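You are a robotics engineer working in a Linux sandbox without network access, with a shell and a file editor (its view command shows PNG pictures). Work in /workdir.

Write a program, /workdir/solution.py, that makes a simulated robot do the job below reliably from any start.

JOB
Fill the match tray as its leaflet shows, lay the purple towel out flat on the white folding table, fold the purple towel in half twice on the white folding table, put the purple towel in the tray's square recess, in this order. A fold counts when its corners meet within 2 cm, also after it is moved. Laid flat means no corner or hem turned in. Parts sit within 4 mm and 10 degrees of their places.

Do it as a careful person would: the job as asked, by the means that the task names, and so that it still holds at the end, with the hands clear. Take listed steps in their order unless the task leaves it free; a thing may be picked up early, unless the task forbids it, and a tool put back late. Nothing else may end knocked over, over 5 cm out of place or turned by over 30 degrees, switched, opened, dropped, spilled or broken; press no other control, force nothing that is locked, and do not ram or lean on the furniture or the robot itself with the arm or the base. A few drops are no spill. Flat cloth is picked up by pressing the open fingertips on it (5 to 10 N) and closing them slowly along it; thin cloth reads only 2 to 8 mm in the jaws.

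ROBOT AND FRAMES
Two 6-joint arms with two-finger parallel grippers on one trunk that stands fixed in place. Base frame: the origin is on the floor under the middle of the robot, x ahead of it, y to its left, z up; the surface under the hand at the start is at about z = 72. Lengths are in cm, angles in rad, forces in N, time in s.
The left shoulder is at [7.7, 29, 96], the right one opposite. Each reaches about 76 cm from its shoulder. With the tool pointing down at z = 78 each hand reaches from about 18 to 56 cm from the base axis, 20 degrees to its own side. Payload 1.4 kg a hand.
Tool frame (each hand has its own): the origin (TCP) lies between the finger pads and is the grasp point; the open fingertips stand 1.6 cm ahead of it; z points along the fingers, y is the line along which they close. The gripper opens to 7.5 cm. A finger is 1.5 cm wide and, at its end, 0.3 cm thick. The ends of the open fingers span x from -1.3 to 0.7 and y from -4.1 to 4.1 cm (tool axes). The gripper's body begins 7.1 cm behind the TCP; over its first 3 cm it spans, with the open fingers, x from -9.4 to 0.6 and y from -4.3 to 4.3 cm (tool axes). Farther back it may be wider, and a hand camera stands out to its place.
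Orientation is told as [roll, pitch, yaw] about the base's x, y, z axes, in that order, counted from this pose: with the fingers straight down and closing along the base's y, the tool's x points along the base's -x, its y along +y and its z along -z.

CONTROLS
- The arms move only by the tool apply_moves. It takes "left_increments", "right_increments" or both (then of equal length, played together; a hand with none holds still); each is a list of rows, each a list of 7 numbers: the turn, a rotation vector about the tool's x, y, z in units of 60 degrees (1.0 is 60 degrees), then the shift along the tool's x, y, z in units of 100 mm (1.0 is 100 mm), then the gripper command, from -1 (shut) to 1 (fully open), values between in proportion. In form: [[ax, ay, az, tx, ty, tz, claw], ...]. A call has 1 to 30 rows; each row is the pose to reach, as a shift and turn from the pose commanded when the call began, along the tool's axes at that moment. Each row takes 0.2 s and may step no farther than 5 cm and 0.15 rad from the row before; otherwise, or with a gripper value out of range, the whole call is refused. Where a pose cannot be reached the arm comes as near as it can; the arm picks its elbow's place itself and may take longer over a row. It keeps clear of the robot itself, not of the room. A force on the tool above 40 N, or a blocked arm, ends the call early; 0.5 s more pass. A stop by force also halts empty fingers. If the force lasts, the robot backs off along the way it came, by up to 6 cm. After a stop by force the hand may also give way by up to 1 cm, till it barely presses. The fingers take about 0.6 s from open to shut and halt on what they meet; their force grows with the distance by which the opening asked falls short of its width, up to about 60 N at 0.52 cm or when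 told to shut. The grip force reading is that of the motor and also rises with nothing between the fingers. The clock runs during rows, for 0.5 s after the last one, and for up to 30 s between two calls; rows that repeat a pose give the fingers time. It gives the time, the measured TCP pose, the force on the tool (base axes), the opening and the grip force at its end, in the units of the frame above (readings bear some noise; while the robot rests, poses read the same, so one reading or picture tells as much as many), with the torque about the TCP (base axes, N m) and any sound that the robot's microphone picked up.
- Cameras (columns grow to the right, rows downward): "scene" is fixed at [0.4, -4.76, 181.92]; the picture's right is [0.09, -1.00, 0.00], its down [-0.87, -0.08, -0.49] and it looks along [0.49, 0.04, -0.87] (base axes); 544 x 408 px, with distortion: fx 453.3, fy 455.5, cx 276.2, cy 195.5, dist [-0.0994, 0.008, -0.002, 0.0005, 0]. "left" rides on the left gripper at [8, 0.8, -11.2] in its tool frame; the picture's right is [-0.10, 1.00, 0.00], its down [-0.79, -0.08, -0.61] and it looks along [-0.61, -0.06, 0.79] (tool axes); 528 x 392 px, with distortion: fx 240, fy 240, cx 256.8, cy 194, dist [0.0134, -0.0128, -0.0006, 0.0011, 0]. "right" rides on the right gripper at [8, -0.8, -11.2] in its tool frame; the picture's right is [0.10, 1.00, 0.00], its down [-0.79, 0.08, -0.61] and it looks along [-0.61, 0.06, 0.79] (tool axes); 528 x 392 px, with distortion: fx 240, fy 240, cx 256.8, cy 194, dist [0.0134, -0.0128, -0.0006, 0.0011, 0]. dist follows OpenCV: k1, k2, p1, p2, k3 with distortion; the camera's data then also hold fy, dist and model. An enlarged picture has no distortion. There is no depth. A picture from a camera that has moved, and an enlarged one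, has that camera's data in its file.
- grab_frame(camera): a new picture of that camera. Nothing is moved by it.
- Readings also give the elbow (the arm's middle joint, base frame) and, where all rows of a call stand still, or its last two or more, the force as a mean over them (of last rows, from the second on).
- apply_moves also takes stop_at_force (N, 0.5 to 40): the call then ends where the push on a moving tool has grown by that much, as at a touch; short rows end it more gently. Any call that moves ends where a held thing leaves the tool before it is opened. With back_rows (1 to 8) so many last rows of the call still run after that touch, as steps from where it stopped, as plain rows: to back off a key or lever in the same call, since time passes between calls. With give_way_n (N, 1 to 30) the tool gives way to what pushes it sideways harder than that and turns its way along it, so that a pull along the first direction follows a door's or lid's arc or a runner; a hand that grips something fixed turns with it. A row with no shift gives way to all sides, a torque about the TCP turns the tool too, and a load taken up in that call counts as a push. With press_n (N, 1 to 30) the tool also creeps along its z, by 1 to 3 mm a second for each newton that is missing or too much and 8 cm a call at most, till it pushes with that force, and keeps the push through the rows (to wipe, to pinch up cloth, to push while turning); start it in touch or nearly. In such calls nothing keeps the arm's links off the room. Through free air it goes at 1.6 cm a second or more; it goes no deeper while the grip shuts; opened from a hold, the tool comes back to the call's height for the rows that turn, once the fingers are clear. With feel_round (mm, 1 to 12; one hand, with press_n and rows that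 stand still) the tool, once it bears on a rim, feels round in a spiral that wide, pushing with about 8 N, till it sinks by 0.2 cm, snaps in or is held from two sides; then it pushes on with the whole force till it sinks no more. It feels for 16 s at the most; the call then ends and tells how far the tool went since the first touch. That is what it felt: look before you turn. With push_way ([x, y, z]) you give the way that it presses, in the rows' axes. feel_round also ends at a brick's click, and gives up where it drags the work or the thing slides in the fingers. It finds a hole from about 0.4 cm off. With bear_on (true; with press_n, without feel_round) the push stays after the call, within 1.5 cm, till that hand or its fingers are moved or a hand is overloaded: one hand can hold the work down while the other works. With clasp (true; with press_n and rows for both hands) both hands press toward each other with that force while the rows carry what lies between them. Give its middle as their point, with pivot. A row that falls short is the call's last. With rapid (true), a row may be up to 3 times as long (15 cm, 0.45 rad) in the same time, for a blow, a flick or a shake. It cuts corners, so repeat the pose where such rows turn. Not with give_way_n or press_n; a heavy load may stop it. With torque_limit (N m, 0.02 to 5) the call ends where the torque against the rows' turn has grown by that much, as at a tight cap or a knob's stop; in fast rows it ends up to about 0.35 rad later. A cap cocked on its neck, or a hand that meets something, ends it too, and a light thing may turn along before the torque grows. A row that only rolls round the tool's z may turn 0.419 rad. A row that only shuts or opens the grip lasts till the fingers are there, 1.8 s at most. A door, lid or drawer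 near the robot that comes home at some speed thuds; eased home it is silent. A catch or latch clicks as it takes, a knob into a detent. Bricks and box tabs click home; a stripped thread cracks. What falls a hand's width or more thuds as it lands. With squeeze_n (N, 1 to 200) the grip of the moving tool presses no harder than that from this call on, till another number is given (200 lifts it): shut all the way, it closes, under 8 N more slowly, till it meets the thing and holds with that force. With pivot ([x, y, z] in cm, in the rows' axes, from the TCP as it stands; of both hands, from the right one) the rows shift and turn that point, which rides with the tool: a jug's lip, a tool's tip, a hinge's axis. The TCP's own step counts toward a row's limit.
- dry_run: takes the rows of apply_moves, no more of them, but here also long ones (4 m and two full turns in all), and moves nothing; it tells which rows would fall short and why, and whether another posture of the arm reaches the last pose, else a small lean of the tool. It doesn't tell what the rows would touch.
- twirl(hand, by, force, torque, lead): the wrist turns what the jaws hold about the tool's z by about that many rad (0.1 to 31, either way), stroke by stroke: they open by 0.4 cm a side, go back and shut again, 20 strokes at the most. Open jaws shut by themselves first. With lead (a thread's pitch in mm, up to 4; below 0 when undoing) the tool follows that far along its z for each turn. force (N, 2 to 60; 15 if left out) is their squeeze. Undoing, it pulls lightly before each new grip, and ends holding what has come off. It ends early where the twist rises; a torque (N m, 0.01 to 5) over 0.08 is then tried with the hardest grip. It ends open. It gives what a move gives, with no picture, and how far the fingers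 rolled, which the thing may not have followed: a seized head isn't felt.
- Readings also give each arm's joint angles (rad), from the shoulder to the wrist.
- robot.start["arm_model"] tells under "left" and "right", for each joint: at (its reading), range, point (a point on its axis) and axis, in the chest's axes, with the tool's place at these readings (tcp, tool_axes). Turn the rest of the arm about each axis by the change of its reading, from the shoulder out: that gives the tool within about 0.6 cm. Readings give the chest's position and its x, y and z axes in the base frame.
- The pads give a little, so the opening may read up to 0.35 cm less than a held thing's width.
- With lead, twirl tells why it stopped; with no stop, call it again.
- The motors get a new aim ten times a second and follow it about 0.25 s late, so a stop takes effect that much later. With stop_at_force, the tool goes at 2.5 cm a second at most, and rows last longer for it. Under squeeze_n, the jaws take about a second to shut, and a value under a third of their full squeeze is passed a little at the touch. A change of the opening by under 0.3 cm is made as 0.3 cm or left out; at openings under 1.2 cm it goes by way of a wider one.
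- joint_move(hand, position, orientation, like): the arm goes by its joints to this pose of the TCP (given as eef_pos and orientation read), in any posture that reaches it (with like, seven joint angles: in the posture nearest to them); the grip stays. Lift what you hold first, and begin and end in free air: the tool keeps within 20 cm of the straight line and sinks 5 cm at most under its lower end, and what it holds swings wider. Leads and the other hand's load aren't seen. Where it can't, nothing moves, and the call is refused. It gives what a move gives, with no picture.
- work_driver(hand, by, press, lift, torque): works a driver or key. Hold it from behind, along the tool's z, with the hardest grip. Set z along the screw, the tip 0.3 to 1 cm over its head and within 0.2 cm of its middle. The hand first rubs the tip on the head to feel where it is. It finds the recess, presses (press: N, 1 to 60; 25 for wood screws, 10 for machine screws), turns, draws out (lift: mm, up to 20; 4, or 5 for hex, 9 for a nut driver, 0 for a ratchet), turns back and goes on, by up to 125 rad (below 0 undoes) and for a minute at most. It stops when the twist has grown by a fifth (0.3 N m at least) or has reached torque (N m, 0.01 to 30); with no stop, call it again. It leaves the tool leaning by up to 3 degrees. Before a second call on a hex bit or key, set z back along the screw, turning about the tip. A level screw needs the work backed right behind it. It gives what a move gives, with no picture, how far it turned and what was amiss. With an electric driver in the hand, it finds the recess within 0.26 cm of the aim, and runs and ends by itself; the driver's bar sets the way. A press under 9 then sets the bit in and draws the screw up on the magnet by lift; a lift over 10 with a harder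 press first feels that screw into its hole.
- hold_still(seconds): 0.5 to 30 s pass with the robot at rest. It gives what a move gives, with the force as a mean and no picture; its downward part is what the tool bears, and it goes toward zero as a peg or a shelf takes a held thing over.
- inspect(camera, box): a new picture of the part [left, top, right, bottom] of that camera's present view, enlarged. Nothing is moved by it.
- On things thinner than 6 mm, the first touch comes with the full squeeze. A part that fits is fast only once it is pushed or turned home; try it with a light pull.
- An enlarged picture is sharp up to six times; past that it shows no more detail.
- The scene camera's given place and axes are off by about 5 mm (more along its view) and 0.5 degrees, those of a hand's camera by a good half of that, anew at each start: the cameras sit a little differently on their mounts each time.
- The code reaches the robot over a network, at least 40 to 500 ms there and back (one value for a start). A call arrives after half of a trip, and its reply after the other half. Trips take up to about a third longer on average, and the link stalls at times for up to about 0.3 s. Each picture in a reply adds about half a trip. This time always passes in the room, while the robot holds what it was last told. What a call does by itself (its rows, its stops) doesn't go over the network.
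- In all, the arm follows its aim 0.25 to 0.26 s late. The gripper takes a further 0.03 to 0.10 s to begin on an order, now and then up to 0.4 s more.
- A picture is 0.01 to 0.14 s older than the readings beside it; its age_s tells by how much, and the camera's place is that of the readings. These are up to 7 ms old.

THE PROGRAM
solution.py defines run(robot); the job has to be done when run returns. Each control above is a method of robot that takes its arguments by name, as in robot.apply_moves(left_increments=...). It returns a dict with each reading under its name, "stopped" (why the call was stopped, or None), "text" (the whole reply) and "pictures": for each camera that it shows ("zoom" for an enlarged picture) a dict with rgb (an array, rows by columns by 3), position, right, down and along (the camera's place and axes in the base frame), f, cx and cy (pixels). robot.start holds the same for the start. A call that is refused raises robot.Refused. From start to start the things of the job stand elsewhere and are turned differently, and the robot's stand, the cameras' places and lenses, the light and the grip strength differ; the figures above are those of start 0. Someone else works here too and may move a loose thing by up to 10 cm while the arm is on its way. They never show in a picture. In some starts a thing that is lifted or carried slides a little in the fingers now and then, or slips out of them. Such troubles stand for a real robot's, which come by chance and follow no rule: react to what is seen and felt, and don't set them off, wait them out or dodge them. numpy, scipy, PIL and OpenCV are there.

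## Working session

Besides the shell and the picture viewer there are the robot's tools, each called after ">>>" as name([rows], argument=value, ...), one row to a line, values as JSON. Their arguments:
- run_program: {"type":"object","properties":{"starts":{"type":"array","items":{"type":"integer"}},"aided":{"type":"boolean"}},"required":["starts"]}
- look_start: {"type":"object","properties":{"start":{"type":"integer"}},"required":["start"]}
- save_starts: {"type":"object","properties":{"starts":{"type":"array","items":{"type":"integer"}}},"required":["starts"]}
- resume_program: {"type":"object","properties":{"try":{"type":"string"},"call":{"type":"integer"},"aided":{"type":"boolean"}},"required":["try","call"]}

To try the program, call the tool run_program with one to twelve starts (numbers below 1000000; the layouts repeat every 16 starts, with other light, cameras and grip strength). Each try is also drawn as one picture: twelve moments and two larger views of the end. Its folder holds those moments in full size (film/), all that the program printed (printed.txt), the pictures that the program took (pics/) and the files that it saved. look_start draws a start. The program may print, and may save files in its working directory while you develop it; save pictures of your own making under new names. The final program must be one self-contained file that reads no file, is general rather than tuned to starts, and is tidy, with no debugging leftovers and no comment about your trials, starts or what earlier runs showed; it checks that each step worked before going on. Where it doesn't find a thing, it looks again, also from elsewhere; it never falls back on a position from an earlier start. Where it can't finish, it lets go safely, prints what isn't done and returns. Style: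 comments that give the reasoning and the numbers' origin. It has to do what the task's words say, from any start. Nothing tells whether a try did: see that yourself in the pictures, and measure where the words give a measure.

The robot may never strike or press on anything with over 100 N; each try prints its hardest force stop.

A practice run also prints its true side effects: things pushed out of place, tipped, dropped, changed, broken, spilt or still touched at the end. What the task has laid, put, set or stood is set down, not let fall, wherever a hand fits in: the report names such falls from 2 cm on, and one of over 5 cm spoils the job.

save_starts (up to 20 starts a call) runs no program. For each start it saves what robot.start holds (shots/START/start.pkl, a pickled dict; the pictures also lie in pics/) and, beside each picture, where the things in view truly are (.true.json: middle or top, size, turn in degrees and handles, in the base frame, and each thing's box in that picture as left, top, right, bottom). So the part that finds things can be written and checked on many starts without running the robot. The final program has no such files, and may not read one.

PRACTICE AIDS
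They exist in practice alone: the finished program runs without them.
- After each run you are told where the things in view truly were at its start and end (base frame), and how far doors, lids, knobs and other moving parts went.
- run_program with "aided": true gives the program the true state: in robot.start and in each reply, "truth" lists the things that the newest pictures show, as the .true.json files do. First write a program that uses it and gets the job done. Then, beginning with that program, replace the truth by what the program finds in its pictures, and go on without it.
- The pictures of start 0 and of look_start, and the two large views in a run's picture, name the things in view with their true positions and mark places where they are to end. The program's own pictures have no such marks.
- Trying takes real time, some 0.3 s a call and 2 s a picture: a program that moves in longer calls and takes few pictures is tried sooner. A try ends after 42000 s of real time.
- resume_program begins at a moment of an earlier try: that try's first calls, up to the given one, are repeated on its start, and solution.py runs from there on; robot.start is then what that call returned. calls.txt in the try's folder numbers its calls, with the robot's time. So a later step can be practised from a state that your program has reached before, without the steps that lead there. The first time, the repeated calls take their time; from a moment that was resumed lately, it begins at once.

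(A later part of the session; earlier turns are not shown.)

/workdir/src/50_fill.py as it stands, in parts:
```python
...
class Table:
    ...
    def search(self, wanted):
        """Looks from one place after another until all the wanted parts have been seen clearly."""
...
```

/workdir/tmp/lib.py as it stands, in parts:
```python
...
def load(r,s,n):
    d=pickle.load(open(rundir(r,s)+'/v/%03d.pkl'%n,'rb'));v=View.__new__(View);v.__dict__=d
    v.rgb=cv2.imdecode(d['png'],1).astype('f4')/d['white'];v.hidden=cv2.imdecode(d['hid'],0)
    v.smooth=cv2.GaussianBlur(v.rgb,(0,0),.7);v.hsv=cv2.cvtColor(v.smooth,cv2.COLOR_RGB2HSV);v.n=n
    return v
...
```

```bash
cd /workdir && for r in 028 029 030 031 032 033 034 035 036 037 038 039; do echo "== $r $(grep -h '^SRC=' runs/${r}_start126/solution.py | cut -c15-) [$(grep -h -A1 '^def experiment' runs/${r}_start126/solution.py | tail -1 | cut -c1-80)]"; grep -E "RES" runs/${r}_start126/dev.txt | cut -c19-110 | head -14; done; cat tmp/x10.py
```

```text
== 028  [    w,rig,arm,fig=setup(robot)]
ES start      [-0.4 -0.6  1.8] [0.4 0.8 0.8] [1.  0.1 0.5] A [30.  27.1 72.3] maxH 1.61 max3
ES scooped    [-0.4 -0.5  1.8] [0.4 0.9 0.8] [1.  0.3 0.5] A [29.8 27.6 72.3] maxH 1.61 max3
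ES t=0.15     [-0.6 -0.8  1.8] [0.4 0.8 0.9] [0.9 0.2 0.5] A [28.8 21.5 72.3] maxH 1.89 max3
ES t=0.30     [-0.6 -0.8  1.8] [0.4 0.9 0.9] [0.9 0.3 0.5] A [28.1 15.  72.3] maxH 1.97 max3
ES t=0.50     [-0.6 -0.8  1.8] [0.3 0.9 0.9] [0.9 0.3 0.5] A [27.1  5.6 72.3] maxH 1.92 max3
ES t=0.70     [-0.7 -1.   3. ] [0.2 0.8 2.1] [0.9 0.3 1.7] A [26.6 -5.2 73.4] maxH 2.06 max3
RES t=0.85     [-0.8 -0.9  2.2] [0.3 0.8 0.8] [0.9 0.4 0.5] A [ 26.5 -14.3  72.3] maxH 2.14 
RES t=0.93     [-1.  -0.9  3.2] [0.3 0.6 3.2] [0.8 0.1 2.5] A [ 26.9 -20.   74.2] maxH 2.06 
RES t=1.00     [-0.9 -1.5  2.2] [0.3 0.3 1.4] [0.8 0.1 0.9] A [ 27.1 -23.2  72.7] maxH 2.33 
RES open 1.7   [-1.  -1.5  2.2] [0.3 0.3 1.4] [0.8 0.  0.9] A [ 27.1 -23.2  72.7] maxH 2.34 
RES open 2.2   [-1.  -1.5  2.1] [0.2 0.4 1.4] [0.8 0.1 0.9] A [ 27.1 -23.3  72.7] maxH 2.41 
RES open 2.8   [-1.1 -1.6  2.1] [0.2 0.3 1.4] [0.8 0.1 0.9] A [ 27.1 -23.3  72.7] maxH 2.55 
RES open 3.5   [-1.1 -1.7  2.1] [0.2 0.3 1.4] [0.8 0.1 0.9] A [ 27.1 -23.3  72.7] maxH 2.62 
RES up         [-1.1 -1.7  2.1] [0.2 0.3 1.4] [0.8 0.1 0.9] A [ 27.1 -23.3  72.7] maxH 2.62 
== 029 );ASIDE_=0;FURTHER=0;ENDZ=1.3;BACK=1.0;HIGH=4.5;ROLL=58;ENDROLL=58;OUTUP=1.0;ROLL=45;ENDROLL=45;FURTHER=0.5 [    w,rig,arm,fig=setup(robot)]
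ES start      [-0.4 -0.6  1.8] [0.4 0.8 0.8] [1.  0.1 0.5] A [30.  27.1 72.3] maxH 1.61 max3
ES scooped    [-0.4 -0.5  1.8] [0.4 0.9 0.8] [0.9 0.2 0.5] A [29.9 27.6 72.3] maxH 1.61 max3
ES t=0.15     [-0.6 -0.8  1.8] [0.4 0.9 0.9] [1.  0.2 0.5] A [29.2 21.8 72.3] maxH 1.97 max3
ES t=0.85     [-0.9 -1.1  1.8] [0.2 0.8 0.9] [0.8 0.4 0.5] A [ 26.8 -12.7  72.3] maxH 2.27 m
ES t=1.00     [-1.1 -1.4  2.1] [0.2 0.6 1.3] [0.8 0.4 0.9] A [ 26.9 -23.4  72.7] maxH 2.62 m
ES down       [-1.  -1.6  2.2] [0.3 0.5 1.4] [0.8 0.2 0.9] A [ 26.9 -23.6  72.7] maxH 2.55 m
RES open       [-1.  -1.6  2.1] [0.2 0.5 1.4] [0.8 0.3 0.9] A [ 26.9 -23.6  72.7] maxH 2.62 
RES out        [-1.  -1.6  2.1] [0.2 0.5 1.4] [0.8 0.3 0.9] A [ 26.9 -23.6  72.7] maxH 2.62 
RES up         [-1.  -1.6  2.1] [0.2 0.5 1.4] [0.8 0.3 0.9] A [ 26.9 -23.6  72.7] maxH 2.62 
== 030 );ASIDE_=0;FURTHER=0;ENDZ=1.3;BACK=1.0;HIGH=4.5;ROLL=58;ENDROLL=58;OUTUP=1.0;ROLL=45;ENDROLL=45;FURTHER=0.5;ASIDE_=2.5 [    w,rig,arm,fig=setup(robot)]
ES start      [-0.4 -0.6  1.8] [0.4 0.8 0.8] [1.  0.1 0.5] A [30.  27.1 72.3] maxH 1.61 max3
ES scooped    [-0.8 -0.7  1.8] [0.5 0.9 0.8] [0.9 0.2 0.5] A [30.6 27.9 72.3] maxH 2.06 max3
ES t=0.15     [-0.8 -0.9  1.8] [0.3 0.8 0.9] [0.9 0.2 0.5] A [28.8 22.  72.3] maxH 2.02 max3
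ES t=0.85     [-0.7 -1.   1.8] [0.1 0.7 0.9] [0.8 0.5 0.5] A [ 25.9 -13.   72.3] maxH 2.12 m
ES t=1.00     [-0.7 -1.1  2.1] [0.1 0.6 1.4] [0.7 0.5 0.9] A [ 26.  -23.8  72.7] maxH 2.13 m
ES down       [-0.7 -1.3  2.2] [0.1 0.4 1.4] [0.7 0.5 0.9] A [ 26.  -24.   72.7] maxH 2.28 m
RES open       [-0.8 -1.1  2.2] [0.1 0.5 1.4] [0.7 0.5 0.9] A [ 26.  -24.   72.7] maxH 2.19 
RES out        [-0.8 -1.1  2.2] [0.1 0.5 1.4] [0.7 0.5 0.9] A [ 26.  -24.   72.7] maxH 2.19 
RES up         [-0.8 -1.1  2.2] [0.1 0.5 1.4] [0.7 0.5 0.9] A [ 26.  -24.   72.7] maxH 2.19 
== 031 );ASIDE_=0;FURTHER=0;ENDZ=1.3;BACK=1.0;HIGH=4.5;ROLL=58;ENDROLL=58;OUTUP=1.0;ROLL=50;ASIDE_=2.5;OUTUP=0.3 [    global ORDER]
ES start      [-0.4 -0.6  1.8] [0.4 0.8 0.8] [1.  0.1 0.5] A [30.  27.1 72.3] maxH 1.61 max3
ES touch      [-0.4 -0.6  1.8] [0.4 0.8 0.8] [1.  0.1 0.5] A [30.  27.1 72.3] maxH 1.61 max3
ES in .7      [-0.4 -0.5  1.8] [0.4 0.9 0.8] [1.  0.2 0.5] A [30.  27.  72.3] maxH 1.61 max3
ES half       [-0.4 -0.4  1.8] [0.4 1.  0.8] [0.9 0.3 0.5] A [29.7 26.5 72.3] maxH 1.61 max3
ES shut       [-0.6 -0.4  2. ] [-0.1  0.5  1.9] [ 0.5 -0.1  1.1] A [29.9 26.1 72.7] maxH 1.1
ES dragged    [-0.6 -0.9  6.1] [0.1 0.5 5.7] [ 0.7 -0.1  4.8] A [31.9 39.9 76.3] maxH 1.57 m
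RES down       [-0.2 -0.2  2.4] [0.5 1.  2.2] [1.2 0.3 1.1] A [31.7 41.4 72.3] maxH 1.49 max
RES open       [-0.1  0.   2.4] [0.8 1.3 1.9] [1.2 0.4 1.3] A [31.4 41.3 72.3] maxH 1.58 max
RES out        [-0.1  0.3  1.7] [0.7 1.5 0.7] [1.2 0.5 0.5] A [31.4 41.2 72.3] maxH 1.66 max
== 032 );ASIDE_=0;FURTHER=0;ENDZ=1.3;BACK=1.0;HIGH=4.5;ROLL=58;ENDROLL=58;OUTUP=1.0;ROLL=50;ASIDE_=2.5;OUTUP=0.3;DEEP=4.6 [    global ORDER]
ES start      [-0.4 -0.6  1.8] [0.4 0.8 0.8] [1.  0.1 0.5] A [30.  27.1 72.3] maxH 1.61 max3
ES touch      [-0.4 -0.6  1.8] [0.4 0.8 0.8] [1.  0.1 0.5] A [30.  27.1 72.3] maxH 1.61 max3
ES in .7      [-0.8 -0.4  1.7] [0.  1.  0.7] [0.7 0.3 0.5] A [30.2 26.3 72.3] maxH 1.66 max3
ES half       [-0.8 -0.5  1.7] [-0.1  1.   0.7] [0.7 0.5 0.5] A [29.3 24.7 72.3] maxH 1.80 m
ES shut       [-0.8 -0.5  2.3] [-0.5  0.7  1.8] [0.3 0.2 1.1] A [29.6 24.3 72.3] maxH 1.30 m
ES dragged    [-0.8 -1.   6. ] [-0.3  0.8  5.4] [0.6 0.3 4.6] A [30.8 33.1 75.8] maxH 1.91 m
RES down       [-0.5  0.   2.6] [-0.1  1.4  2.1] [0.7 0.7 1.1] A [30.8 34.5 72.3] maxH 1.46 
RES open       [-0.4  0.2  2. ] [0.3 1.6 1.3] [1.  0.8 1. ] A [30.3 34.4 72.3] maxH 1.63 max
RES out        [-0.5  0.4  1.7] [0.2 1.6 0.6] [0.9 0.9 0.4] A [30.3 34.3 72.3] maxH 1.61 max
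== 033 );ASIDE_=0;FURTHER=0;ENDZ=1.3;BACK=1.0;HIGH=4.5;ROLL=58;ENDROLL=58;OUTUP=1.0;NUDGES=[(1.7,(0,1.5)),(1.2,(0,1.5)),(1.2,(1.2,0)),(.7,(0,1.5)),(1.2,(0,-1.5)),(1.2,(-1.2,0))] [    global ORDER]
ES start          [-0.4 -0.6  1.8] [0.4 0.8 0.8] [1.  0.1 0.5] A [30.  27.1 72.3] maxH 1.61 
ES pressed 1.7    [-0.6 -0.7  1.5] [0.3 0.8 0.9] [0.9 0.2 0.5] A [30.1 27.1 72.3] maxH 1.75 
ES drag           [-0.5 -0.6  1.5] [0.5 0.8 0.9] [1.  0.1 0.5] A [30.5 28.4 72.3] maxH 1.72 
ES up             [-0.5 -0.5  1.8] [0.5 0.8 0.9] [1.  0.1 0.5] A [30.5 28.4 72.3] maxH 1.64 
ES pressed 1.2    [-0.5 -0.6  1.4] [0.5 0.8 1. ] [1.  0.1 0.5] A [30.5 28.4 72.3] maxH 1.72 
ES drag           [-0.6 -0.7  1.3] [0.5 0.7 1. ] [0.9 0.  0.5] A [30.8 29.6 72.3] maxH 1.78 
ES up             [-0.6 -0.5  1.7] [0.5 0.8 0.9] [1.  0.  0.5] A [30.8 29.6 72.3] maxH 1.70 
RES pressed 1.2    [-0.6 -0.6  1.4] [0.5 0.7 1. ] [0.9 0.  0.5] A [30.8 29.6 72.3] maxH 1.70
RES drag           [-0.6 -0.6  1.4] [0.5 0.7 1. ] [0.9 0.  0.5] A [31.1 29.6 72.3] maxH 1.70
RES up             [-0.6 -0.4  1.7] [0.6 0.8 0.9] [1.  0.1 0.5] A [31.  29.6 72.3] maxH 1.70
RES pressed 0.7    [-0.6 -0.6  1.3] [0.4 0.7 1. ] [0.9 0.  0.5] A [31.1 29.6 72.3] maxH 1.64
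RES drag           [-0.7 -0.6  1.3] [0.5 0.7 1. ] [0.9 0.  0.5] A [31.3 30.8 72.3] maxH 1.77
RES up             [-0.6 -0.4  1.7] [0.6 0.7 0.9] [1.  0.  0.5] A [31.3 30.8 72.3] maxH 1.65
RES pressed 1.2    [-0.7 -0.5  1.3] [0.5 0.7 1. ] [0.9 0.  0.5] A [31.3 30.8 72.3] maxH 1.70
== 034 );ASIDE_=0;FURTHER=0;ENDZ=1.3;BACK=1.0;HIGH=4.5;ROLL=58;ENDROLL=58;OUTUP=1.0;ROLL=30;ENDROLL=50;FURTHER=1.0;ASIDE_=3.5;HIGH=8.5;BACK=3.5 [    w,rig,arm,fig=setup(robot)]
ES start      [-0.4 -0.6  1.8] [0.4 0.8 0.8] [1.  0.1 0.5] A [30.  27.1 72.3] maxH 1.61 max3
ES scooped    [-0.5 -0.6  1.8] [0.5 0.9 0.8] [1.  0.2 0.5] A [30.5 27.9 72.3] maxH 1.80 max3
ES t=0.15     [-0.7 -0.8  1.8] [0.3 0.7 0.9] [1.  0.2 0.5] A [28.6 19.4 72.3] maxH 1.97 max3
ES t=0.85     [-0.6 -0.3  1.8] [0.2 1.2 0.8] [0.9 0.7 0.4] A [ 26.  -15.   72.3] maxH 1.80 m
ES t=1.00     [-0.6 -0.4  2.2] [0.3 1.1 1.2] [0.9 0.7 0.8] A [ 26.  -24.6  72.7] maxH 1.86 m
ES down       [-0.5 -1.3  2.2] [0.3 0.5 1.4] [0.9 0.6 0.9] A [ 26.1 -25.2  72.7] maxH 2.36 m
RES open       [-0.6 -1.1  2.2] [0.3 0.5 1.4] [0.9 0.6 0.9] A [ 26.1 -25.2  72.7] maxH 2.27 
RES out        [-0.6 -1.2  2.2] [0.3 0.5 1.4] [0.9 0.6 0.9] A [ 26.1 -25.2  72.7] maxH 2.34 
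RES up         [-0.6 -1.2  2.2] [0.3 0.5 1.4] [0.9 0.6 0.9] A [ 26.1 -25.2  72.7] maxH 2.34 
== 035 );ASIDE_=0;FURTHER=0;ENDZ=1.3;BACK=1.0;HIGH=4.5;ROLL=58;ENDROLL=58;OUTUP=1.0;ROLL=58;ENDROLL=58;FURTHER=0.5;ASIDE_=3.0;HIGH=4.0;BACK=0.8 [    w,rig,arm,fig=setup(robot)]
ES start      [-0.4 -0.6  1.8] [0.4 0.8 0.8] [1.  0.1 0.5] A [30.  27.1 72.3] maxH 1.61 max3
ES scooped    [-0.7 -0.7  1.9] [0.4 0.9 0.8] [0.9 0.2 0.5] A [30.5 27.8 72.3] maxH 1.94 max3
ES t=0.15     [-0.8 -1.1  1.8] [0.4 0.7 0.9] [0.9 0.1 0.5] A [29.2 22.3 72.3] maxH 2.16 max3
ES t=0.85     [-0.8 -1.7  1.8] [0.3 0.4 1. ] [0.9 0.3 0.5] A [ 26.4 -12.5  72.3] maxH 2.62 m
ES t=1.00     [-0.9 -1.5  2.2] [0.3 0.6 1.4] [0.7 0.4 0.9] A [ 26.5 -23.5  72.7] maxH 2.48 m
ES down       [-0.9 -1.7  2.2] [0.3 0.4 1.4] [0.8 0.3 0.9] A [ 26.5 -23.6  72.7] maxH 2.62 m
RES open       [-0.9 -1.6  2.2] [0.3 0.5 1.4] [0.8 0.3 0.9] A [ 26.5 -23.6  72.7] maxH 2.55 
RES out        [-0.9 -1.6  2.2] [0.3 0.5 1.4] [0.8 0.3 0.9] A [ 26.5 -23.6  72.7] maxH 2.55 
RES up         [-0.9 -1.6  2.2] [0.3 0.5 1.4] [0.8 0.3 0.9] A [ 26.5 -23.6  72.7] maxH 2.55 
== 036 );ASIDE_=0;FURTHER=0;ENDZ=1.3;BACK=1.0;HIGH=4.5;ROLL=58;ENDROLL=58;OUTUP=1.0;ROLL=30;ENDROLL=30;FURTHER=-0.2;ASIDE_=3.5;HIGH=8.5;BACK=2.0;ENDZ=2.2 [    w,rig,arm,fig=setup(robot)]
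ES start      [-0.4 -0.6  1.8] [0.4 0.8 0.8] [1.  0.1 0.5] A [30.  27.1 72.3] maxH 1.61 max3
ES scooped    [-0.6 -0.7  1.8] [0.5 0.8 0.8] [1.  0.1 0.5] A [30.5 28.  72.3] maxH 1.86 max3
ES t=0.15     [-0.8 -0.7  1.8] [0.3 0.8 0.8] [0.9 0.2 0.5] A [28.7 19.4 72.3] maxH 1.92 max3
ES t=1.00     [-0.6 -0.2  2.2] [0.2 1.2 1.2] [0.9 0.9 0.8] A [ 26.2 -25.   72.7] maxH 1.86 m
ES down 0.30  [-0.7 -0.6  2.1] [0.2 1.  1.3] [0.9 0.7 0.9] A [ 26.2 -24.9  72.7] maxH 2.06 m
ES down 0.55  [-0.7 -0.6  2.2] [0.3 1.1 1.3] [0.9 0.8 0.9] A [ 26.2 -25.   72.7] maxH 2.13 m
RES down 0.80  [-0.7 -0.7  2.2] [0.3 1.1 1.3] [0.9 0.8 0.9] A [ 26.2 -25.   72.7] maxH 2.19 
RES down 1.00  [-0.7 -0.7  2.2] [0.3 1.  1.3] [0.9 0.8 0.9] A [ 26.2 -25.   72.7] maxH 2.19 
RES open       [-0.7 -0.7  2.2] [0.3 1.1 1.3] [0.9 0.8 0.9] A [ 26.2 -25.   72.7] maxH 2.19 
RES out        [-0.7 -0.7  2.2] [0.3 1.  1.3] [0.9 0.7 0.9] A [ 26.2 -24.9  72.7] maxH 2.13 
RES up         [-0.7 -0.7  2.2] [0.3 1.  1.3] [0.9 0.7 0.9] A [ 26.2 -24.9  72.7] maxH 2.13 
== 037 );ASIDE_=0;FURTHER=0;ENDZ=1.3;BACK=1.0;HIGH=4.5;ROLL=58;ENDROLL=58;OUTUP=1.0;ROLL=30;ENDROLL=35;FURTHER=-0.2;ASIDE_=1.7;HIGH=8.5;BACK=1.8;ENDZ=2.4 [    w,rig,arm,fig=setup(robot)]
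ES start      [-0.4 -0.6  1.8] [0.4 0.8 0.8] [1.  0.1 0.5] A [30.  27.1 72.3] maxH 1.61 max3
ES scooped    [-1.1 -1.2  1.8] [0.2 0.4 0.9] [1.  0.1 0.6] A [31.  28.4 72.3] maxH 2.47 max3
ES t=0.15     [-1.3 -1.3  2.6] [-0.5 -0.2  1.1] [1.  0.3 0.5] A [28.5 20.  72.3] maxH 2.80 m
ES t=1.00     [-0.9 -1.3  2.5] [-0.3  0.2  1.2] [0.9 0.9 0.9] A [ 25.6 -23.5  72.7] maxH 2.8
ES down 0.50  [-0.9 -1.7  2.1] [-0.3  0.1  1.2] [0.9 0.9 0.9] A [ 25.6 -23.5  72.7] maxH 3.1
ES down 1.00  [-0.9 -1.5  2.1] [-0.2  0.2  1.2] [0.9 0.9 0.9] A [ 25.6 -23.5  72.7] maxH 3.0
RES open       [-0.9 -1.5  2.1] [-0.2  0.2  1.2] [0.9 0.7 0.9] A [ 25.6 -23.4  72.7] maxH 2.
RES out        [-0.9 -1.4  2.1] [-0.2  0.3  1.2] [0.9 0.7 0.9] A [ 25.6 -23.4  72.7] maxH 2.
RES up         [-0.9 -1.4  2.1] [-0.2  0.3  1.2] [0.9 0.7 0.9] A [ 25.6 -23.4  72.7] maxH 2.
== 038 );ASIDE_=0;FURTHER=0;ENDZ=1.3;BACK=1.0;HIGH=4.5;ROLL=58;ENDROLL=58;OUTUP=1.0;ROLL=30;ENDROLL=35;FURTHER=-0.2;ASIDE_=5.2;HIGH=9.0;BACK=2.0;ENDZ=2.4 [    w,rig,arm,fig=setup(robot)]
ES start      [-0.4 -0.6  1.8] [0.4 0.8 0.8] [1.  0.1 0.5] A [30.  27.1 72.3] maxH 1.61 max3
ES scooped    [-0.4 -0.5  1.8] [0.5 0.9 0.8] [1.  0.2 0.5] A [30.  27.7 72.3] maxH 1.66 max3
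ES t=0.15     [-0.7 -0.8  1.7] [0.3 0.9 0.8] [0.9 0.3 0.5] A [28.8 19.2 72.3] maxH 1.97 max3
ES t=1.00     [-0.8 -0.9  2.3] [0.2 1.  1.2] [0.9 0.6 0.9] A [ 26.7 -25.2  72.7] maxH 2.27 m
ES down 0.50  [-0.8 -1.4  2.2] [0.3 0.7 1.4] [0.8 0.5 0.9] A [ 26.7 -25.2  72.7] maxH 2.48 m
ES down 1.00  [-0.8 -1.4  2.2] [0.3 0.7 1.4] [0.8 0.5 0.9] A [ 26.7 -25.2  72.7] maxH 2.48 m
RES open       [-0.8 -1.4  2.2] [0.3 0.7 1.4] [0.8 0.5 0.9] A [ 26.7 -25.2  72.7] maxH 2.48 
RES out        [-0.8 -1.4  2.2] [0.3 0.7 1.4] [0.8 0.5 0.9] A [ 26.7 -25.2  72.7] maxH 2.48 
RES up         [-0.8 -1.4  2.2] [0.3 0.7 1.4] [0.8 0.5 0.9] A [ 26.7 -25.2  72.7] maxH 2.48 
== 039 );ASIDE_=0;FURTHER=0;ENDZ=1.3;BACK=1.0;HIGH=4.5;ROLL=58;ENDROLL=58;OUTUP=1.0;TURN=90;ROOM=7.5;ASIDE_=3.0;DEEP=2.8;MORE=1.5;ROLL=55;ENDZ=1.4;OUTUP=0.5 [    global ORDER]
ES start      [-0.4 -0.6  1.8] [0.4 0.8 0.8] [1.  0.1 0.5] A [30.  27.1 72.3] maxH 1.61
ES turned     [ 0.7 -0.5  1.8] [-0.9  0.3  0.8] [-0.3  0.9  0.5] A [28.4  5.5 72.3] maxH 1.7
ES touch      [ 0.7 -0.5  1.8] [-0.9  0.3  0.8] [-0.3  0.9  0.5] A [28.4  5.5 72.3] maxH 1.7
ES shut       [ 0.4 -0.8  2.8] [-1.4 -0.2  1.3] [-0.9  0.4  0.8] A [29.   7.5 72.3] maxH 1.9
RES reopen     [ 0.1 -1.6  1.7] [-1.4 -0.2  0.7] [-0.7  0.5  0.4] A [28.7  7.9 72.3] maxH 2.
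RES further    [-0.2 -1.6  1.8] [-1.6 -0.3  0.7] [-0.9  0.4  0.4] A [29.   8.7 72.3] maxH 2.
RES shut2      [-0.2 -1.3  2.6] [-1.6 -0.2  1.1] [-0.9  0.4  0.6] A [28.8  9.3 72.3] maxH 1.
RES t=0.15     [-0.3 -1.1  5.8] [-1.8  0.   4.4] [-1.   0.4  3.1] A [28.5  4.2 75.3] maxH 1.
RES t=0.50     [-0.5 -1.2  5.8] [-1.6 -0.7  3.2] [-1.   0.1  2.8] A [28.5 -8.7 74.9] maxH 1.
RES t=0.85     [-0.4 -1.4  5.9] [-1.4 -1.   3.2] [-0.9 -0.2  2.9] A [ 28.5 -25.7  74.9] maxH
RES t=1.00     [-0.2 -1.9  3.5] [-1.4 -1.3  1.1] [-0.8 -0.4  0.7] A [ 28.3 -34.2  72.7] maxH
RES open       [ 0.2 -2.4  2.7] [-1.2 -1.2  1.1] [-0.8 -0.2  0.8] A [ 28.  -34.2  72.7] maxH
RES out        [ 0.5 -2.8  2. ] [-1.1 -1.3  1. ] [-0.6 -0.3  0.8] A [ 27.9 -34.2  72.7] maxH
RES up         [ 0.5 -2.8  2. ] [-1.1 -1.3  1. ] [-0.6 -0.3  0.8] A [ 27.9 -34.2  72.7] maxH
spy(G,'plan_standing',lambda r,t,p:['RES',p.name,p.centre,p.axes[:,2],r and (r[0].side,r[1][0],tilt_of(r[1][1]),r[2][0],tilt_of(r[2][1]))])
_grip=Rig.grip
def _g(self,openings,*a,**k):
    r=_grip(self,openings,*a,**k)
    if _sys._getframe(1).f_code.co_name=='visit':
        arm=list(openings)[0];D.tag='stand';self.look(arm,[arm.pose[0]],5);D.tag='';log('RES grip',arm.gap,arm.force,tip_of(arm),D.truth[NAMES[PART]])
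    return r
Rig.grip=_g
def experiment(robot):
    w=revive(robot,*SRC);table=w.table;k=list(KINDS).index(PART)
    for i,p in enumerate(table.parts):
        p.likeness=1.
        if i>=k: p.centre,p.axes,p.seated,p.likeness=None,None,False,0.
    part=table.parts[k];table.search(table.parts)
    for _ in range(12):
        log('RES fetch',fetch(table,part),part.seated)
        if part.seated: break
```

```bash
cd /workdir && cat > tmp/f2.py <<'E'
import sys,re,glob
for f in sorted(glob.glob(f'/workdir/runs/{sys.argv[1]}_start*/dev.txt')):
    L=open(f).read().split('\n');s=f.split('start')[1].split('/')[0]
    for i,l in enumerate(L):
        if 'see folds 1 True' in l:
            blk=[]
            for m in L[i+1:i+60]:
                if 'see folds' in m: break
                blk.append(m)
            if not any('fold True' in m for m in blk): continue
            print('==',s)
            for m in [L[i-1]]+blk:
                if re.search(r'found_by|\] pinch |follow (16|7)|release|  own',m): print('  ',re.sub(r'array|\s+',' ',m[19:])[:190])
E
python3 tmp/f2.py 043
```

```text
== 129
   ound_by left [26.74 -3.51 72. ] [0.05 0.11 0. ] to true [ 0.31 -0.1 0.3 ]
   inch [('left', (0, 10), 'gap', 0.87, 'tip',  ([32.93, -0.31, 72.37]), 'bite',  ([6.04, 3.62, 0. ]))]
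   ollow 16 [('l',  ([33.15, 16.11, 78.93]), 'off',  ([-0.11, 0.22, -0.06]), 0.81)]
   ound_by left [27.02 21.96 72. ] [0.46 0.22 0. ] to true [0.02 0.22 0.3 ]
   ollow 7 [('l',  ([33.56, 19.88, 74.43]), 'off',  ([-0.22, 0.12, -0.05]), 0.81)]
    own [[28.7, 17.7, 76.0], [28.1, 19.1, 77.1], [27.8, 22.2, 73.1], [27.5, 22.4, 72.3]] maxH 4.85 max3 6.10
    release l inner 3.58 z 0.92 outer -1.32 z 0.42 gap 4.93 F [-0.3 -0.5 0.2]
    release l inner 3.50 z 6.70 outer -1.40 z 6.21 gap 4.93 F [-0.5 0.4 -0.8]
== 131
   ound_by left [26.2 12.63 72. ] [-0.4 0.24 0. ] to true [ 0.19 -0.17 0.3 ]
   inch [('left', (-14, 10), 'gap', 0.85, 'tip',  ([32.3 , 14.37, 72.31]), 'bite',  ([6.52, 1.99, 0. ]))]
   ollow 16 [('l',  ([36.14, 30.89, 79.17]), 'off',  ([0.05, 0.19, 0.01]), 0.63)]
   found_by left [31.58 38.15 72. ] [-0.07 -0.23 0. ] to true [-0.11 -0.41 0.5 ]
   follow 7 [('l',  ([36.89, 34.29, 74.57]), 'off',  ([0.02, 0.14, 0.09]), 0.63)]
    own [[31.9, 36.3, 77.6], [32.2, 37.7, 73.6], [31.3, 37.5, 72.5], [32.6, 31.1, 75.2]] maxH 6.61 max3 7.07
    release l inner 3.72 z 0.85 outer -1.19 z 0.36 gap 4.94 F [ 0.6 0.6 -0.2]
    release l inner 3.50 z 6.88 outer -1.42 z 6.42 gap 4.94 F [ 0.4 0. -0.7]
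== 132
   ound_by left [26.93 2.56 72. ] [-0.08 0.11 0. ] to true [ 0.34 -0.17 0.4 ]
   inch [('left', (-7, 10), 'gap', 0.67, 'tip',  ([33.47, 4.99, 72.28]), 'bite',  ([6.54, 2.84, 0. ]))]
   ollow 16 [('l',  ([35.57, 21.6 , 79.03]), 'off',  ([-0.18, 0.14, -0.08]), 0.59)]
   ound_by left [30.19 28.37 72. ] [ 0.06 -0.24 0. ] to true [-0.05 -0.23 0.3 ]
   ollow 7 [('l',  ([36.01, 25.02, 74.34]), 'off',  ([-0.3 , 0.1 , -0.13]), 0.59)]
    own [[31.0, 23.0, 76.4], [30.5, 28.5, 75.5], [30.9, 28.3, 72.9], [30.2, 27.9, 72.3]] maxH 5.52 max3 6.44
    release l inner 3.55 z 0.78 outer -1.31 z 0.33 gap 4.88 F [ 0.1 0.8 -1.1]
    release l inner 3.46 z 6.73 outer -1.40 z 6.26 gap 4.88 F [-0.3 -0.6 -1. ]
== 133
   ound_by left [27.99 -4.09 72. ] [0.26 0.14 0. ] to true [-0.05 -0.25 0.5 ]
   inch [('left', (0, 10), 'gap', 0.69, 'tip',  ([34.31, -0.78, 72.08]), 'bite',  ([5.99, 3.85, 0. ]))]
   ollow 16 [('l',  ([34.14, 15.63, 78.68]), 'off',  ([-0.16, 0.3 , -0.22]), 0.61)]
   ound_by left [28.01 21.56 72. ] [ 0.03 -0.22 0. ] to true [ 0.06 -0.04 0.3 ]
   ollow 7 [('l',  ([34.22, 18.84, 74.37]), 'off',  ([-0.12, 0.11, -0.08]), 0.61)]
    own [[29.4, 16.0, 76.1], [29.9, 21.1, 76.4], [28.8, 21.7, 73.3], [28.1, 21.4, 72.3]] maxH 5.73 max3 6.73
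    release l inner 3.58 z 0.87 outer -1.31 z 0.38 gap 4.91 F [ 0.5 0.2 -1.4]
    release l inner 3.63 z 6.78 outer -1.25 z 6.29 gap 4.91 F [ 1.2 0.8 -2.3]
== 135
   ound_by left [25.97 -2.74 72. ] [-0.12 0.07 0. ] to true [ 0.35 -0.13 0.4 ]
   inch [('left', (-5, 10), 'gap', 0.78, 'tip',  ([32.07, 0. , 72.24]), 'bite',  ([6.14, 3.35, 0. ]))]
   ollow 16 [('l',  ([33.87, 16.37, 78.86]), 'off',  ([-0.25, 0.21, -0.13]), 0.7)]
   ound_by left [28.73 22.96 72. ] [-0.23 -0.39 0. ] to true [ 0.1 -0.07 0.4 ]
   ollow 7 [('l',  ([34.27, 19.43, 74.39]), 'off',  ([-0.09, 0.02, -0.06]), 0.7)]
    own [[29.5, 17.0, 76.5], [29.0, 22.6, 76.0], [28.9, 22.9, 73.2], [28.6, 22.6, 72.4]] maxH 5.93 max3 7.00
    release l inner 3.54 z 0.87 outer -1.36 z 0.39 gap 4.92 F [-0.5 -0.8 -1.3]
    release l inner 3.57 z 6.86 outer -1.33 z 6.39 gap 4.92 F [-0.7 -0.1 -0.6]
== 136
   ound_by left [28.04 -4.16 72. ] [ 0.17 -0.05 0. ] to true [ 0.19 -0.19 0.3 ]
   inch [('left', (-1, 10), 'gap', 0.68, 'tip',  ([34.3 , -1.26, 72.13]), 'bite',  ([5.98, 3.65, 0. ]))]
   ollow 16 [('l',  ([33.77, 15.41, 78.96]), 'off',  ([ 0.18, 0.3 , -0.05]), 0.61)]
   ound_by left [27.2 21.37 72. ] [ 0.24 -0.02 0. ] to true [ 0.06 -0.45 0.3 ]
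   ollow 7 [('l',  ([33.68, 18.95, 74.47]), 'off',  ([0.01, 0.17, 0. ]), 0.61)]
    own [[29.4, 15.7, 76.0], [28.1, 21.9, 75.5], [28.6, 21.6, 73.3], [27.5, 21.0, 72.3]] maxH 6.33 max3 6.74
    release l inner 3.57 z 0.93 outer -1.31 z 0.45 gap 4.90 F [ 0.4 -0.9 0. ]
    release l inner 3.64 z 6.75 outer -1.24 z 6.28 gap 4.90 F [ 0.2 1. -1.6]
== 137
   found_by left [25.15 8.62 72. ] [-0.33 -0.5 0. ] to true [0.18 0.28 0.5 ]
   pinch [('left', (-14, 10), 'gap', 0.55, 'tip',  ([31.7 , 9.42, 72.34]), 'bite',  ([6.94, 1.92, 0. ]))]
   follow 16 [('l',  ([37.71, 25.55, 79.04]), 'off',  ([ 0.24, 0.32, -0.14]), 0.51)]
   found_by left [32.93 32.54 72. ] [-0.06 -0.24 0. ] to true [0.03 0.3 0.9 ]
   follow 7 [('l',  ([39.44, 28.91, 74.51]), 'off',  ([0.74, 0.36, 0.03]), 0.51)]
    own [[33.6, 29.2, 76.8], [35.0, 33.6, 75.5], [33.1, 32.8, 72.9], [32.6, 32.9, 72.3]] maxH 4.62 max3 5.91
    release l inner 3.69 z 0.73 outer -1.20 z 0.25 gap 4.91 F [1.5 0.1 0.6]
    release l inner 3.56 z 6.85 outer -1.33 z 6.39 gap 4.91 F [ 0.1 0.4 -1.3]
== 138
   found_by left [25.87 3.75 72. ] [-0.06 -0.3 0. ] to true [ 0.1 -0.06 0.3 ]
   pinch [('left', (-12, 10), 'gap', 0.86, 'tip',  ([32.36, 5.25, 72.26]), 'bite',  ([6.58, 2.53, 0. ]))]
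   follow 16 [('l',  ([36.2 , 21.77, 79.28]), 'off',  ([-0.04, 0.14, 0.11]), 0.81)]
   found_by left [31.54 29.11 72. ] [-0.16 -0.77 0. ] to true [-0.28 -0.03 0.5 ]
   follow 7 [('l',  ([37.1 , 24.67, 74.64]), 'off',  ([0.14, 0.12, 0.17]), 0.81)]
    own [[32.7, 24.0, 77.1], [31.1, 28.3, 72.5], [31.7, 28.1, 73.3], [31.7, 25.9, 77.4]] maxH 4.59 max3 6.50
    release l inner 3.52 z 0.93 outer -1.32 z 0.44 gap 4.86 F [ 0. -0.3 -0.9]
    release l inner 3.42 z 7.00 outer -1.42 z 6.54 gap 4.86 F [-0.8 1. -0.3]
== 139
   ound_by left [29.05 11.25 72. ] [0. 0.02 0. ] to true [ 0.25 -0.07 0.4 ]
   inch [('left', (-3, 10), 'gap', 0.77, 'tip',  ([35.33, 13.92, 72.35]), 'bite',  ([6.23, 3.25, 0. ]))]
   ollow 16 [('l',  ([36.63, 30.38, 79.06]), 'off',  ([-0.11, 0.05, -0.01]), 0.64)]
   ound_by left [30.83 36.66 72. ] [-0.02 -0.39 0. ] to true [-0.11 0.34 0.5 ]
   ollow 7 [('l',  ([36.87, 33.67, 74.43]), 'off',  ([-0.16, 0.04, -0.03]), 0.64)]
    own [[32.1, 31.8, 77.2], [30.9, 36.6, 76.1], [31.4, 36.4, 73.0], [30.7, 36.7, 72.5]] maxH 5.10 max3 6.93
    release l inner 3.57 z 0.88 outer -1.27 z 0.40 gap 4.86 F [ 1.2 0.9 -1. ]
    release l inner 3.75 z 6.80 outer -1.08 z 6.32 gap 4.86 F [-0.3 1.4 -0.1]
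== 139
   found_by left [28.58 11.41 72. ] [-0.05 -0.01 0. ] to true [0.07 0.11 1.1 ]
   pinch [('left', (-3, 10), 'gap', 0.77, 'tip',  ([34.76, 14.05, 72.31]), 'bite',  ([6.26, 3.25, 0. ]))]
   follow 16 [('l',  ([36.4 , 30.46, 79. ]), 'off',  ([ 0.06, 0.1 , -0.04]), 0.7)]
   found_by left [30.49 36.78 72. ] [-0.02 -0.25 0. ] to true [-0.07 0.27 0.3 ]
   follow 7 [('l',  ([36.71, 33.85, 74.4 ]), 'off',  ([ 0.04, 0.07, -0.06]), 0.7)]
    own [[31.4, 36.8, 73.1], [30.4, 36.9, 72.3], [31.3, 31.8, 76.7], [31.7, 32.5, 76.8]] maxH 5.18 max3 6.80
    release l inner 3.65 z 0.74 outer -1.19 z 0.28 gap 4.86 F [ 0.2 -0.4 -0.5]
    release l inner 3.47 z 6.68 outer -1.37 z 6.24 gap 4.86 F [-0.1 -0.5 -1.2]
== 140
   ound_by left [27.34 -6.99 72. ] [-0.13 -0.07 0. ] to true [-0.11 0.17 1.7 ]
   inch [('left', (-2, 10), 'gap', 0.89, 'tip',  ([33.4 , -4.23, 72.13]), 'bite',  ([6.1 , 3.45, 0. ]))]
   ollow 16 [('l',  ([33.76, 11.9 , 78.95]), 'off',  ([ 0.03, -0.02, 0.03]), 0.82)]
   ound_by left [27.66 18.29 72. ] [ 0.46 -0.07 0. ] to true [ 0.08 -0.01 1.2 ]
   ollow 7 [('l',  ([34.27, 15.45, 74.48]), 'off',  ([ 0.02, -0.02, 0.03]), 0.82)]
    own [[29.3, 13.0, 76.1], [28.8, 15.2, 77.4], [28.1, 18.5, 73.1], [28.1, 18.5, 72.4]] maxH 5.63 max3 6.74
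    release l inner 3.59 z 0.77 outer -1.26 z 0.29 gap 4.88 F [0.9 0. 0.2]
    release l inner 3.67 z 6.83 outer -1.18 z 6.34 gap 4.88 F [-0.7 -0.1 -0.9]
```

```bash
cd /workdir && cat tmp/top.py; python3 tmp/top.py 043 8 128 138 139 133 2>&1 | tail -3
```

```text
# top.py RUN starts... : each round as a top-down chart (x up, y left) with true corners and the pinch places
exec(open('/workdir/tmp/lib.py').read())
import re
run=int(sys.argv[1]);rows=[];N=int(sys.argv[2]);S=200
for s in map(int,sys.argv[3:]):
    L=open(rundir(run,s)+'/dev.txt').read().split('\n');ims=[];cur=None
    for i,l in enumerate(L):
        if '] see ' in l and 'RAISED' not in l and 'folds None' in l:
            n=int(re.search(r'p(\d+)\]',l)[1])-1;v=load(run,s,n);t=v.truth['purple towel']
            m=np.array(t['centre']);ch=Chart(m-21,m+21,42/S);im=ch.draw(v,v.rgb,72.6)[:S,:S]
            im=np.clip(im[::-1,::-1,::-1]*235,0,255).astype('u1').copy();P=lambda p,ch=ch:(S-1-ch.pixels(np.array(p))).astype(int).tolist()
            for k,c in enumerate(t['own_corners']): cv2.circle(im,P(c),2,(0,255,0),-1);cv2.putText(im,str(k+1),P(c),0,.45,(0,0,255),1)
            cv2.putText(im,'%d/%d %.2f y%.0f'%(s,n,t['lies_open'],m[1]),(2,12),0,.42,(0,0,0),1);ims.append(im);cur=(im,P)
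        elif '] see ' in l: cur=None
        elif ' pinch [' in l and cur:
            for side,gap,tip in re.findall(r"\('(\w+)', \(.*?\), 'gap', ([\d.]+), 'tip', array\((\[.*?\])\)",l):
                p=cur[1](eval(tip));cv2.circle(cur[0],p,4,(0,255,255) if side=='left' else (255,255,0),2);cv2.putText(cur[0],gap,(p[0]-14,p[1]+16),0,.38,(0,90,0),1)
        elif cur and 'plan_spread' in l and 'cost' in l: cv2.putText(cur[0],'way'+re.search(r"'way', np.float64\((.*?)\)",l)[1],(2,S-4),0,.4,(0,0,0),1)
        elif cur and 'spread RAISED' in l: cv2.putText(cur[0],'X',(S-20,S-4),0,.7,(0,0,255),2)
    rows+=ims
while len(rows)%N: rows.append(rows[0]*0)
cv2.imwrite('/workdir/tmp/a.png',np.vstack([np.hstack(rows[i:i+N]) for i in range(0,len(rows),N)]))
```

View /workdir/tmp/a.png

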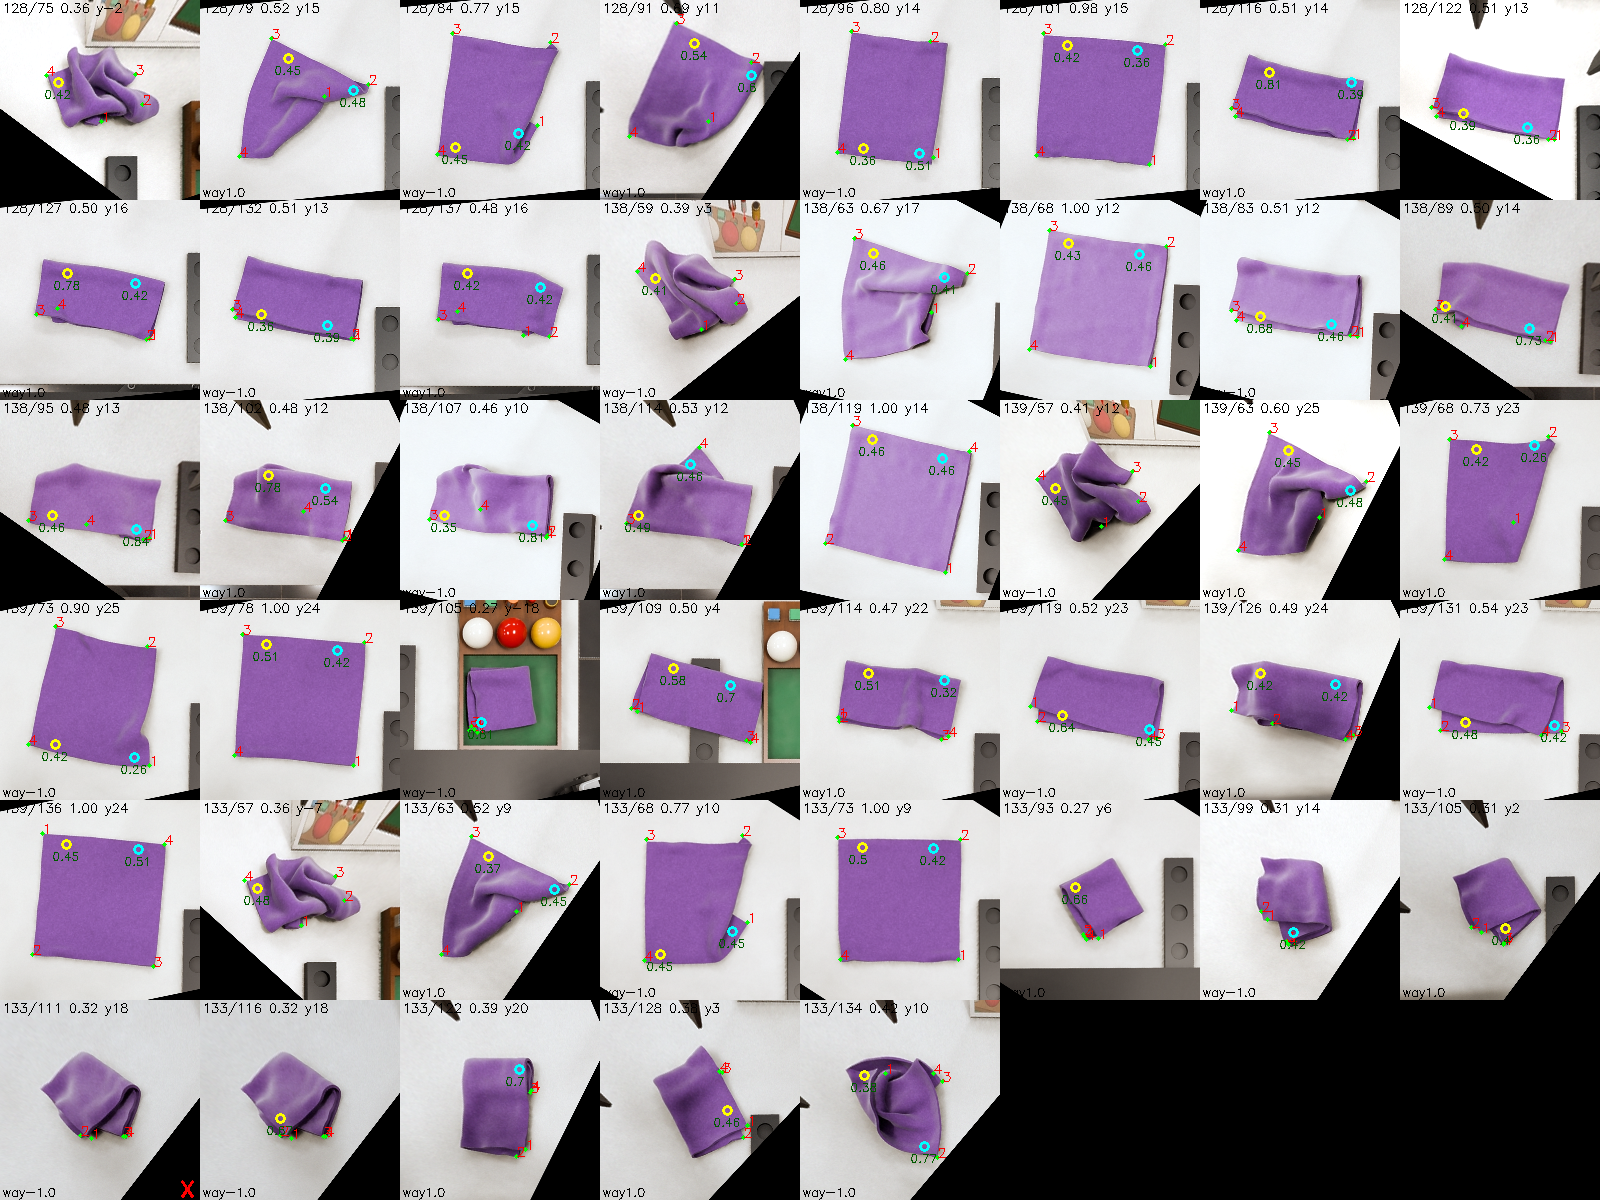

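```bash
cd /workdir && python3 - <<'E'
import json
for s in (2,):
    for t in json.load(open(f'/workdir/shots/{s}/pics/000_scene.true.json'))['things']:
        print({k:v for k,v in t.items() if k in('name','centre','size','yaw','top','top_z')})
E
ls shots; python3 - <<'E'
import cv2
im=cv2.imread('/workdir/shots/2/pics/000_scene.png');cv2.imwrite('/workdir/tmp/a.png',cv2.resize(im,None,fx=2.5,fy=2.5,interpolation=cv2.INTER_CUBIC))
E
```

```text
{'name': 'red match ball', 'centre': [33.2, 10.6, 75.8], 'size': [6.2, 6.2, 6.2], 'yaw': -45.0}
{'name': 'yellow match ball', 'centre': [38.9, 16.3, 75.8], 'size': [6.2, 6.2, 6.2], 'yaw': -45.0}
{'name': 'white match ball', 'centre': [33.3, 37.3, 75.1], 'size': [6.2, 6.2, 6.2], 'yaw': -119.0}
{'name': 'blue match chalk', 'centre': [45.8, 9.8, 73.3], 'size': [2.4, 2.4, 2.7], 'yaw': -73.0}
{'name': 'green match chalk', 'centre': [19.3, 22.5, 73.3], 'size': [2.4, 2.4, 2.7], 'yaw': 170.0}
{'name': 'sand shot timer', 'centre': [30.6, 18.7, 74.5], 'size': [2.4, 2.4, 5.0], 'yaw': -133.0}
{'name': 'capped tip pick', 'centre': [42.7, 6.7, 74.1], 'size': [1.6, 1.6, 4.2], 'yaw': -29.0}
{'name': 'round tip shaper', 'centre': [52.3, 25.2, 73.5], 'size': [2.8, 2.8, 3.0], 'yaw': 132.0}
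{'name': 'purple towel', 'centre': [56.6, 34.8, 73.8], 'top_z': 76.8}
{'name': 'white folding table', 'top': [27.6, 55.9, 72.0], 'size': [147.0, 70.0], 'yaw': -45.0}
{'name': "tray's square recess", 'top': [55.1, -1.4, 72.4], 'size': [19.2, 18.6], 'yaw': -45.0}
{'name': 'black ball rest', 'centre': [38.9, 16.3, 72.6], 'size': [6.0, 23.0, 1.2], 'yaw': -45.0}
{'name': 'wooden match tray', 'centre': [59.7, 3.2, 72.9], 'size': [21.2, 33.6, 1.8], 'yaw': -45.0}
0
1
10
101
11
12
126
13
14
15
2
3
4
5
6
7
8
9
```

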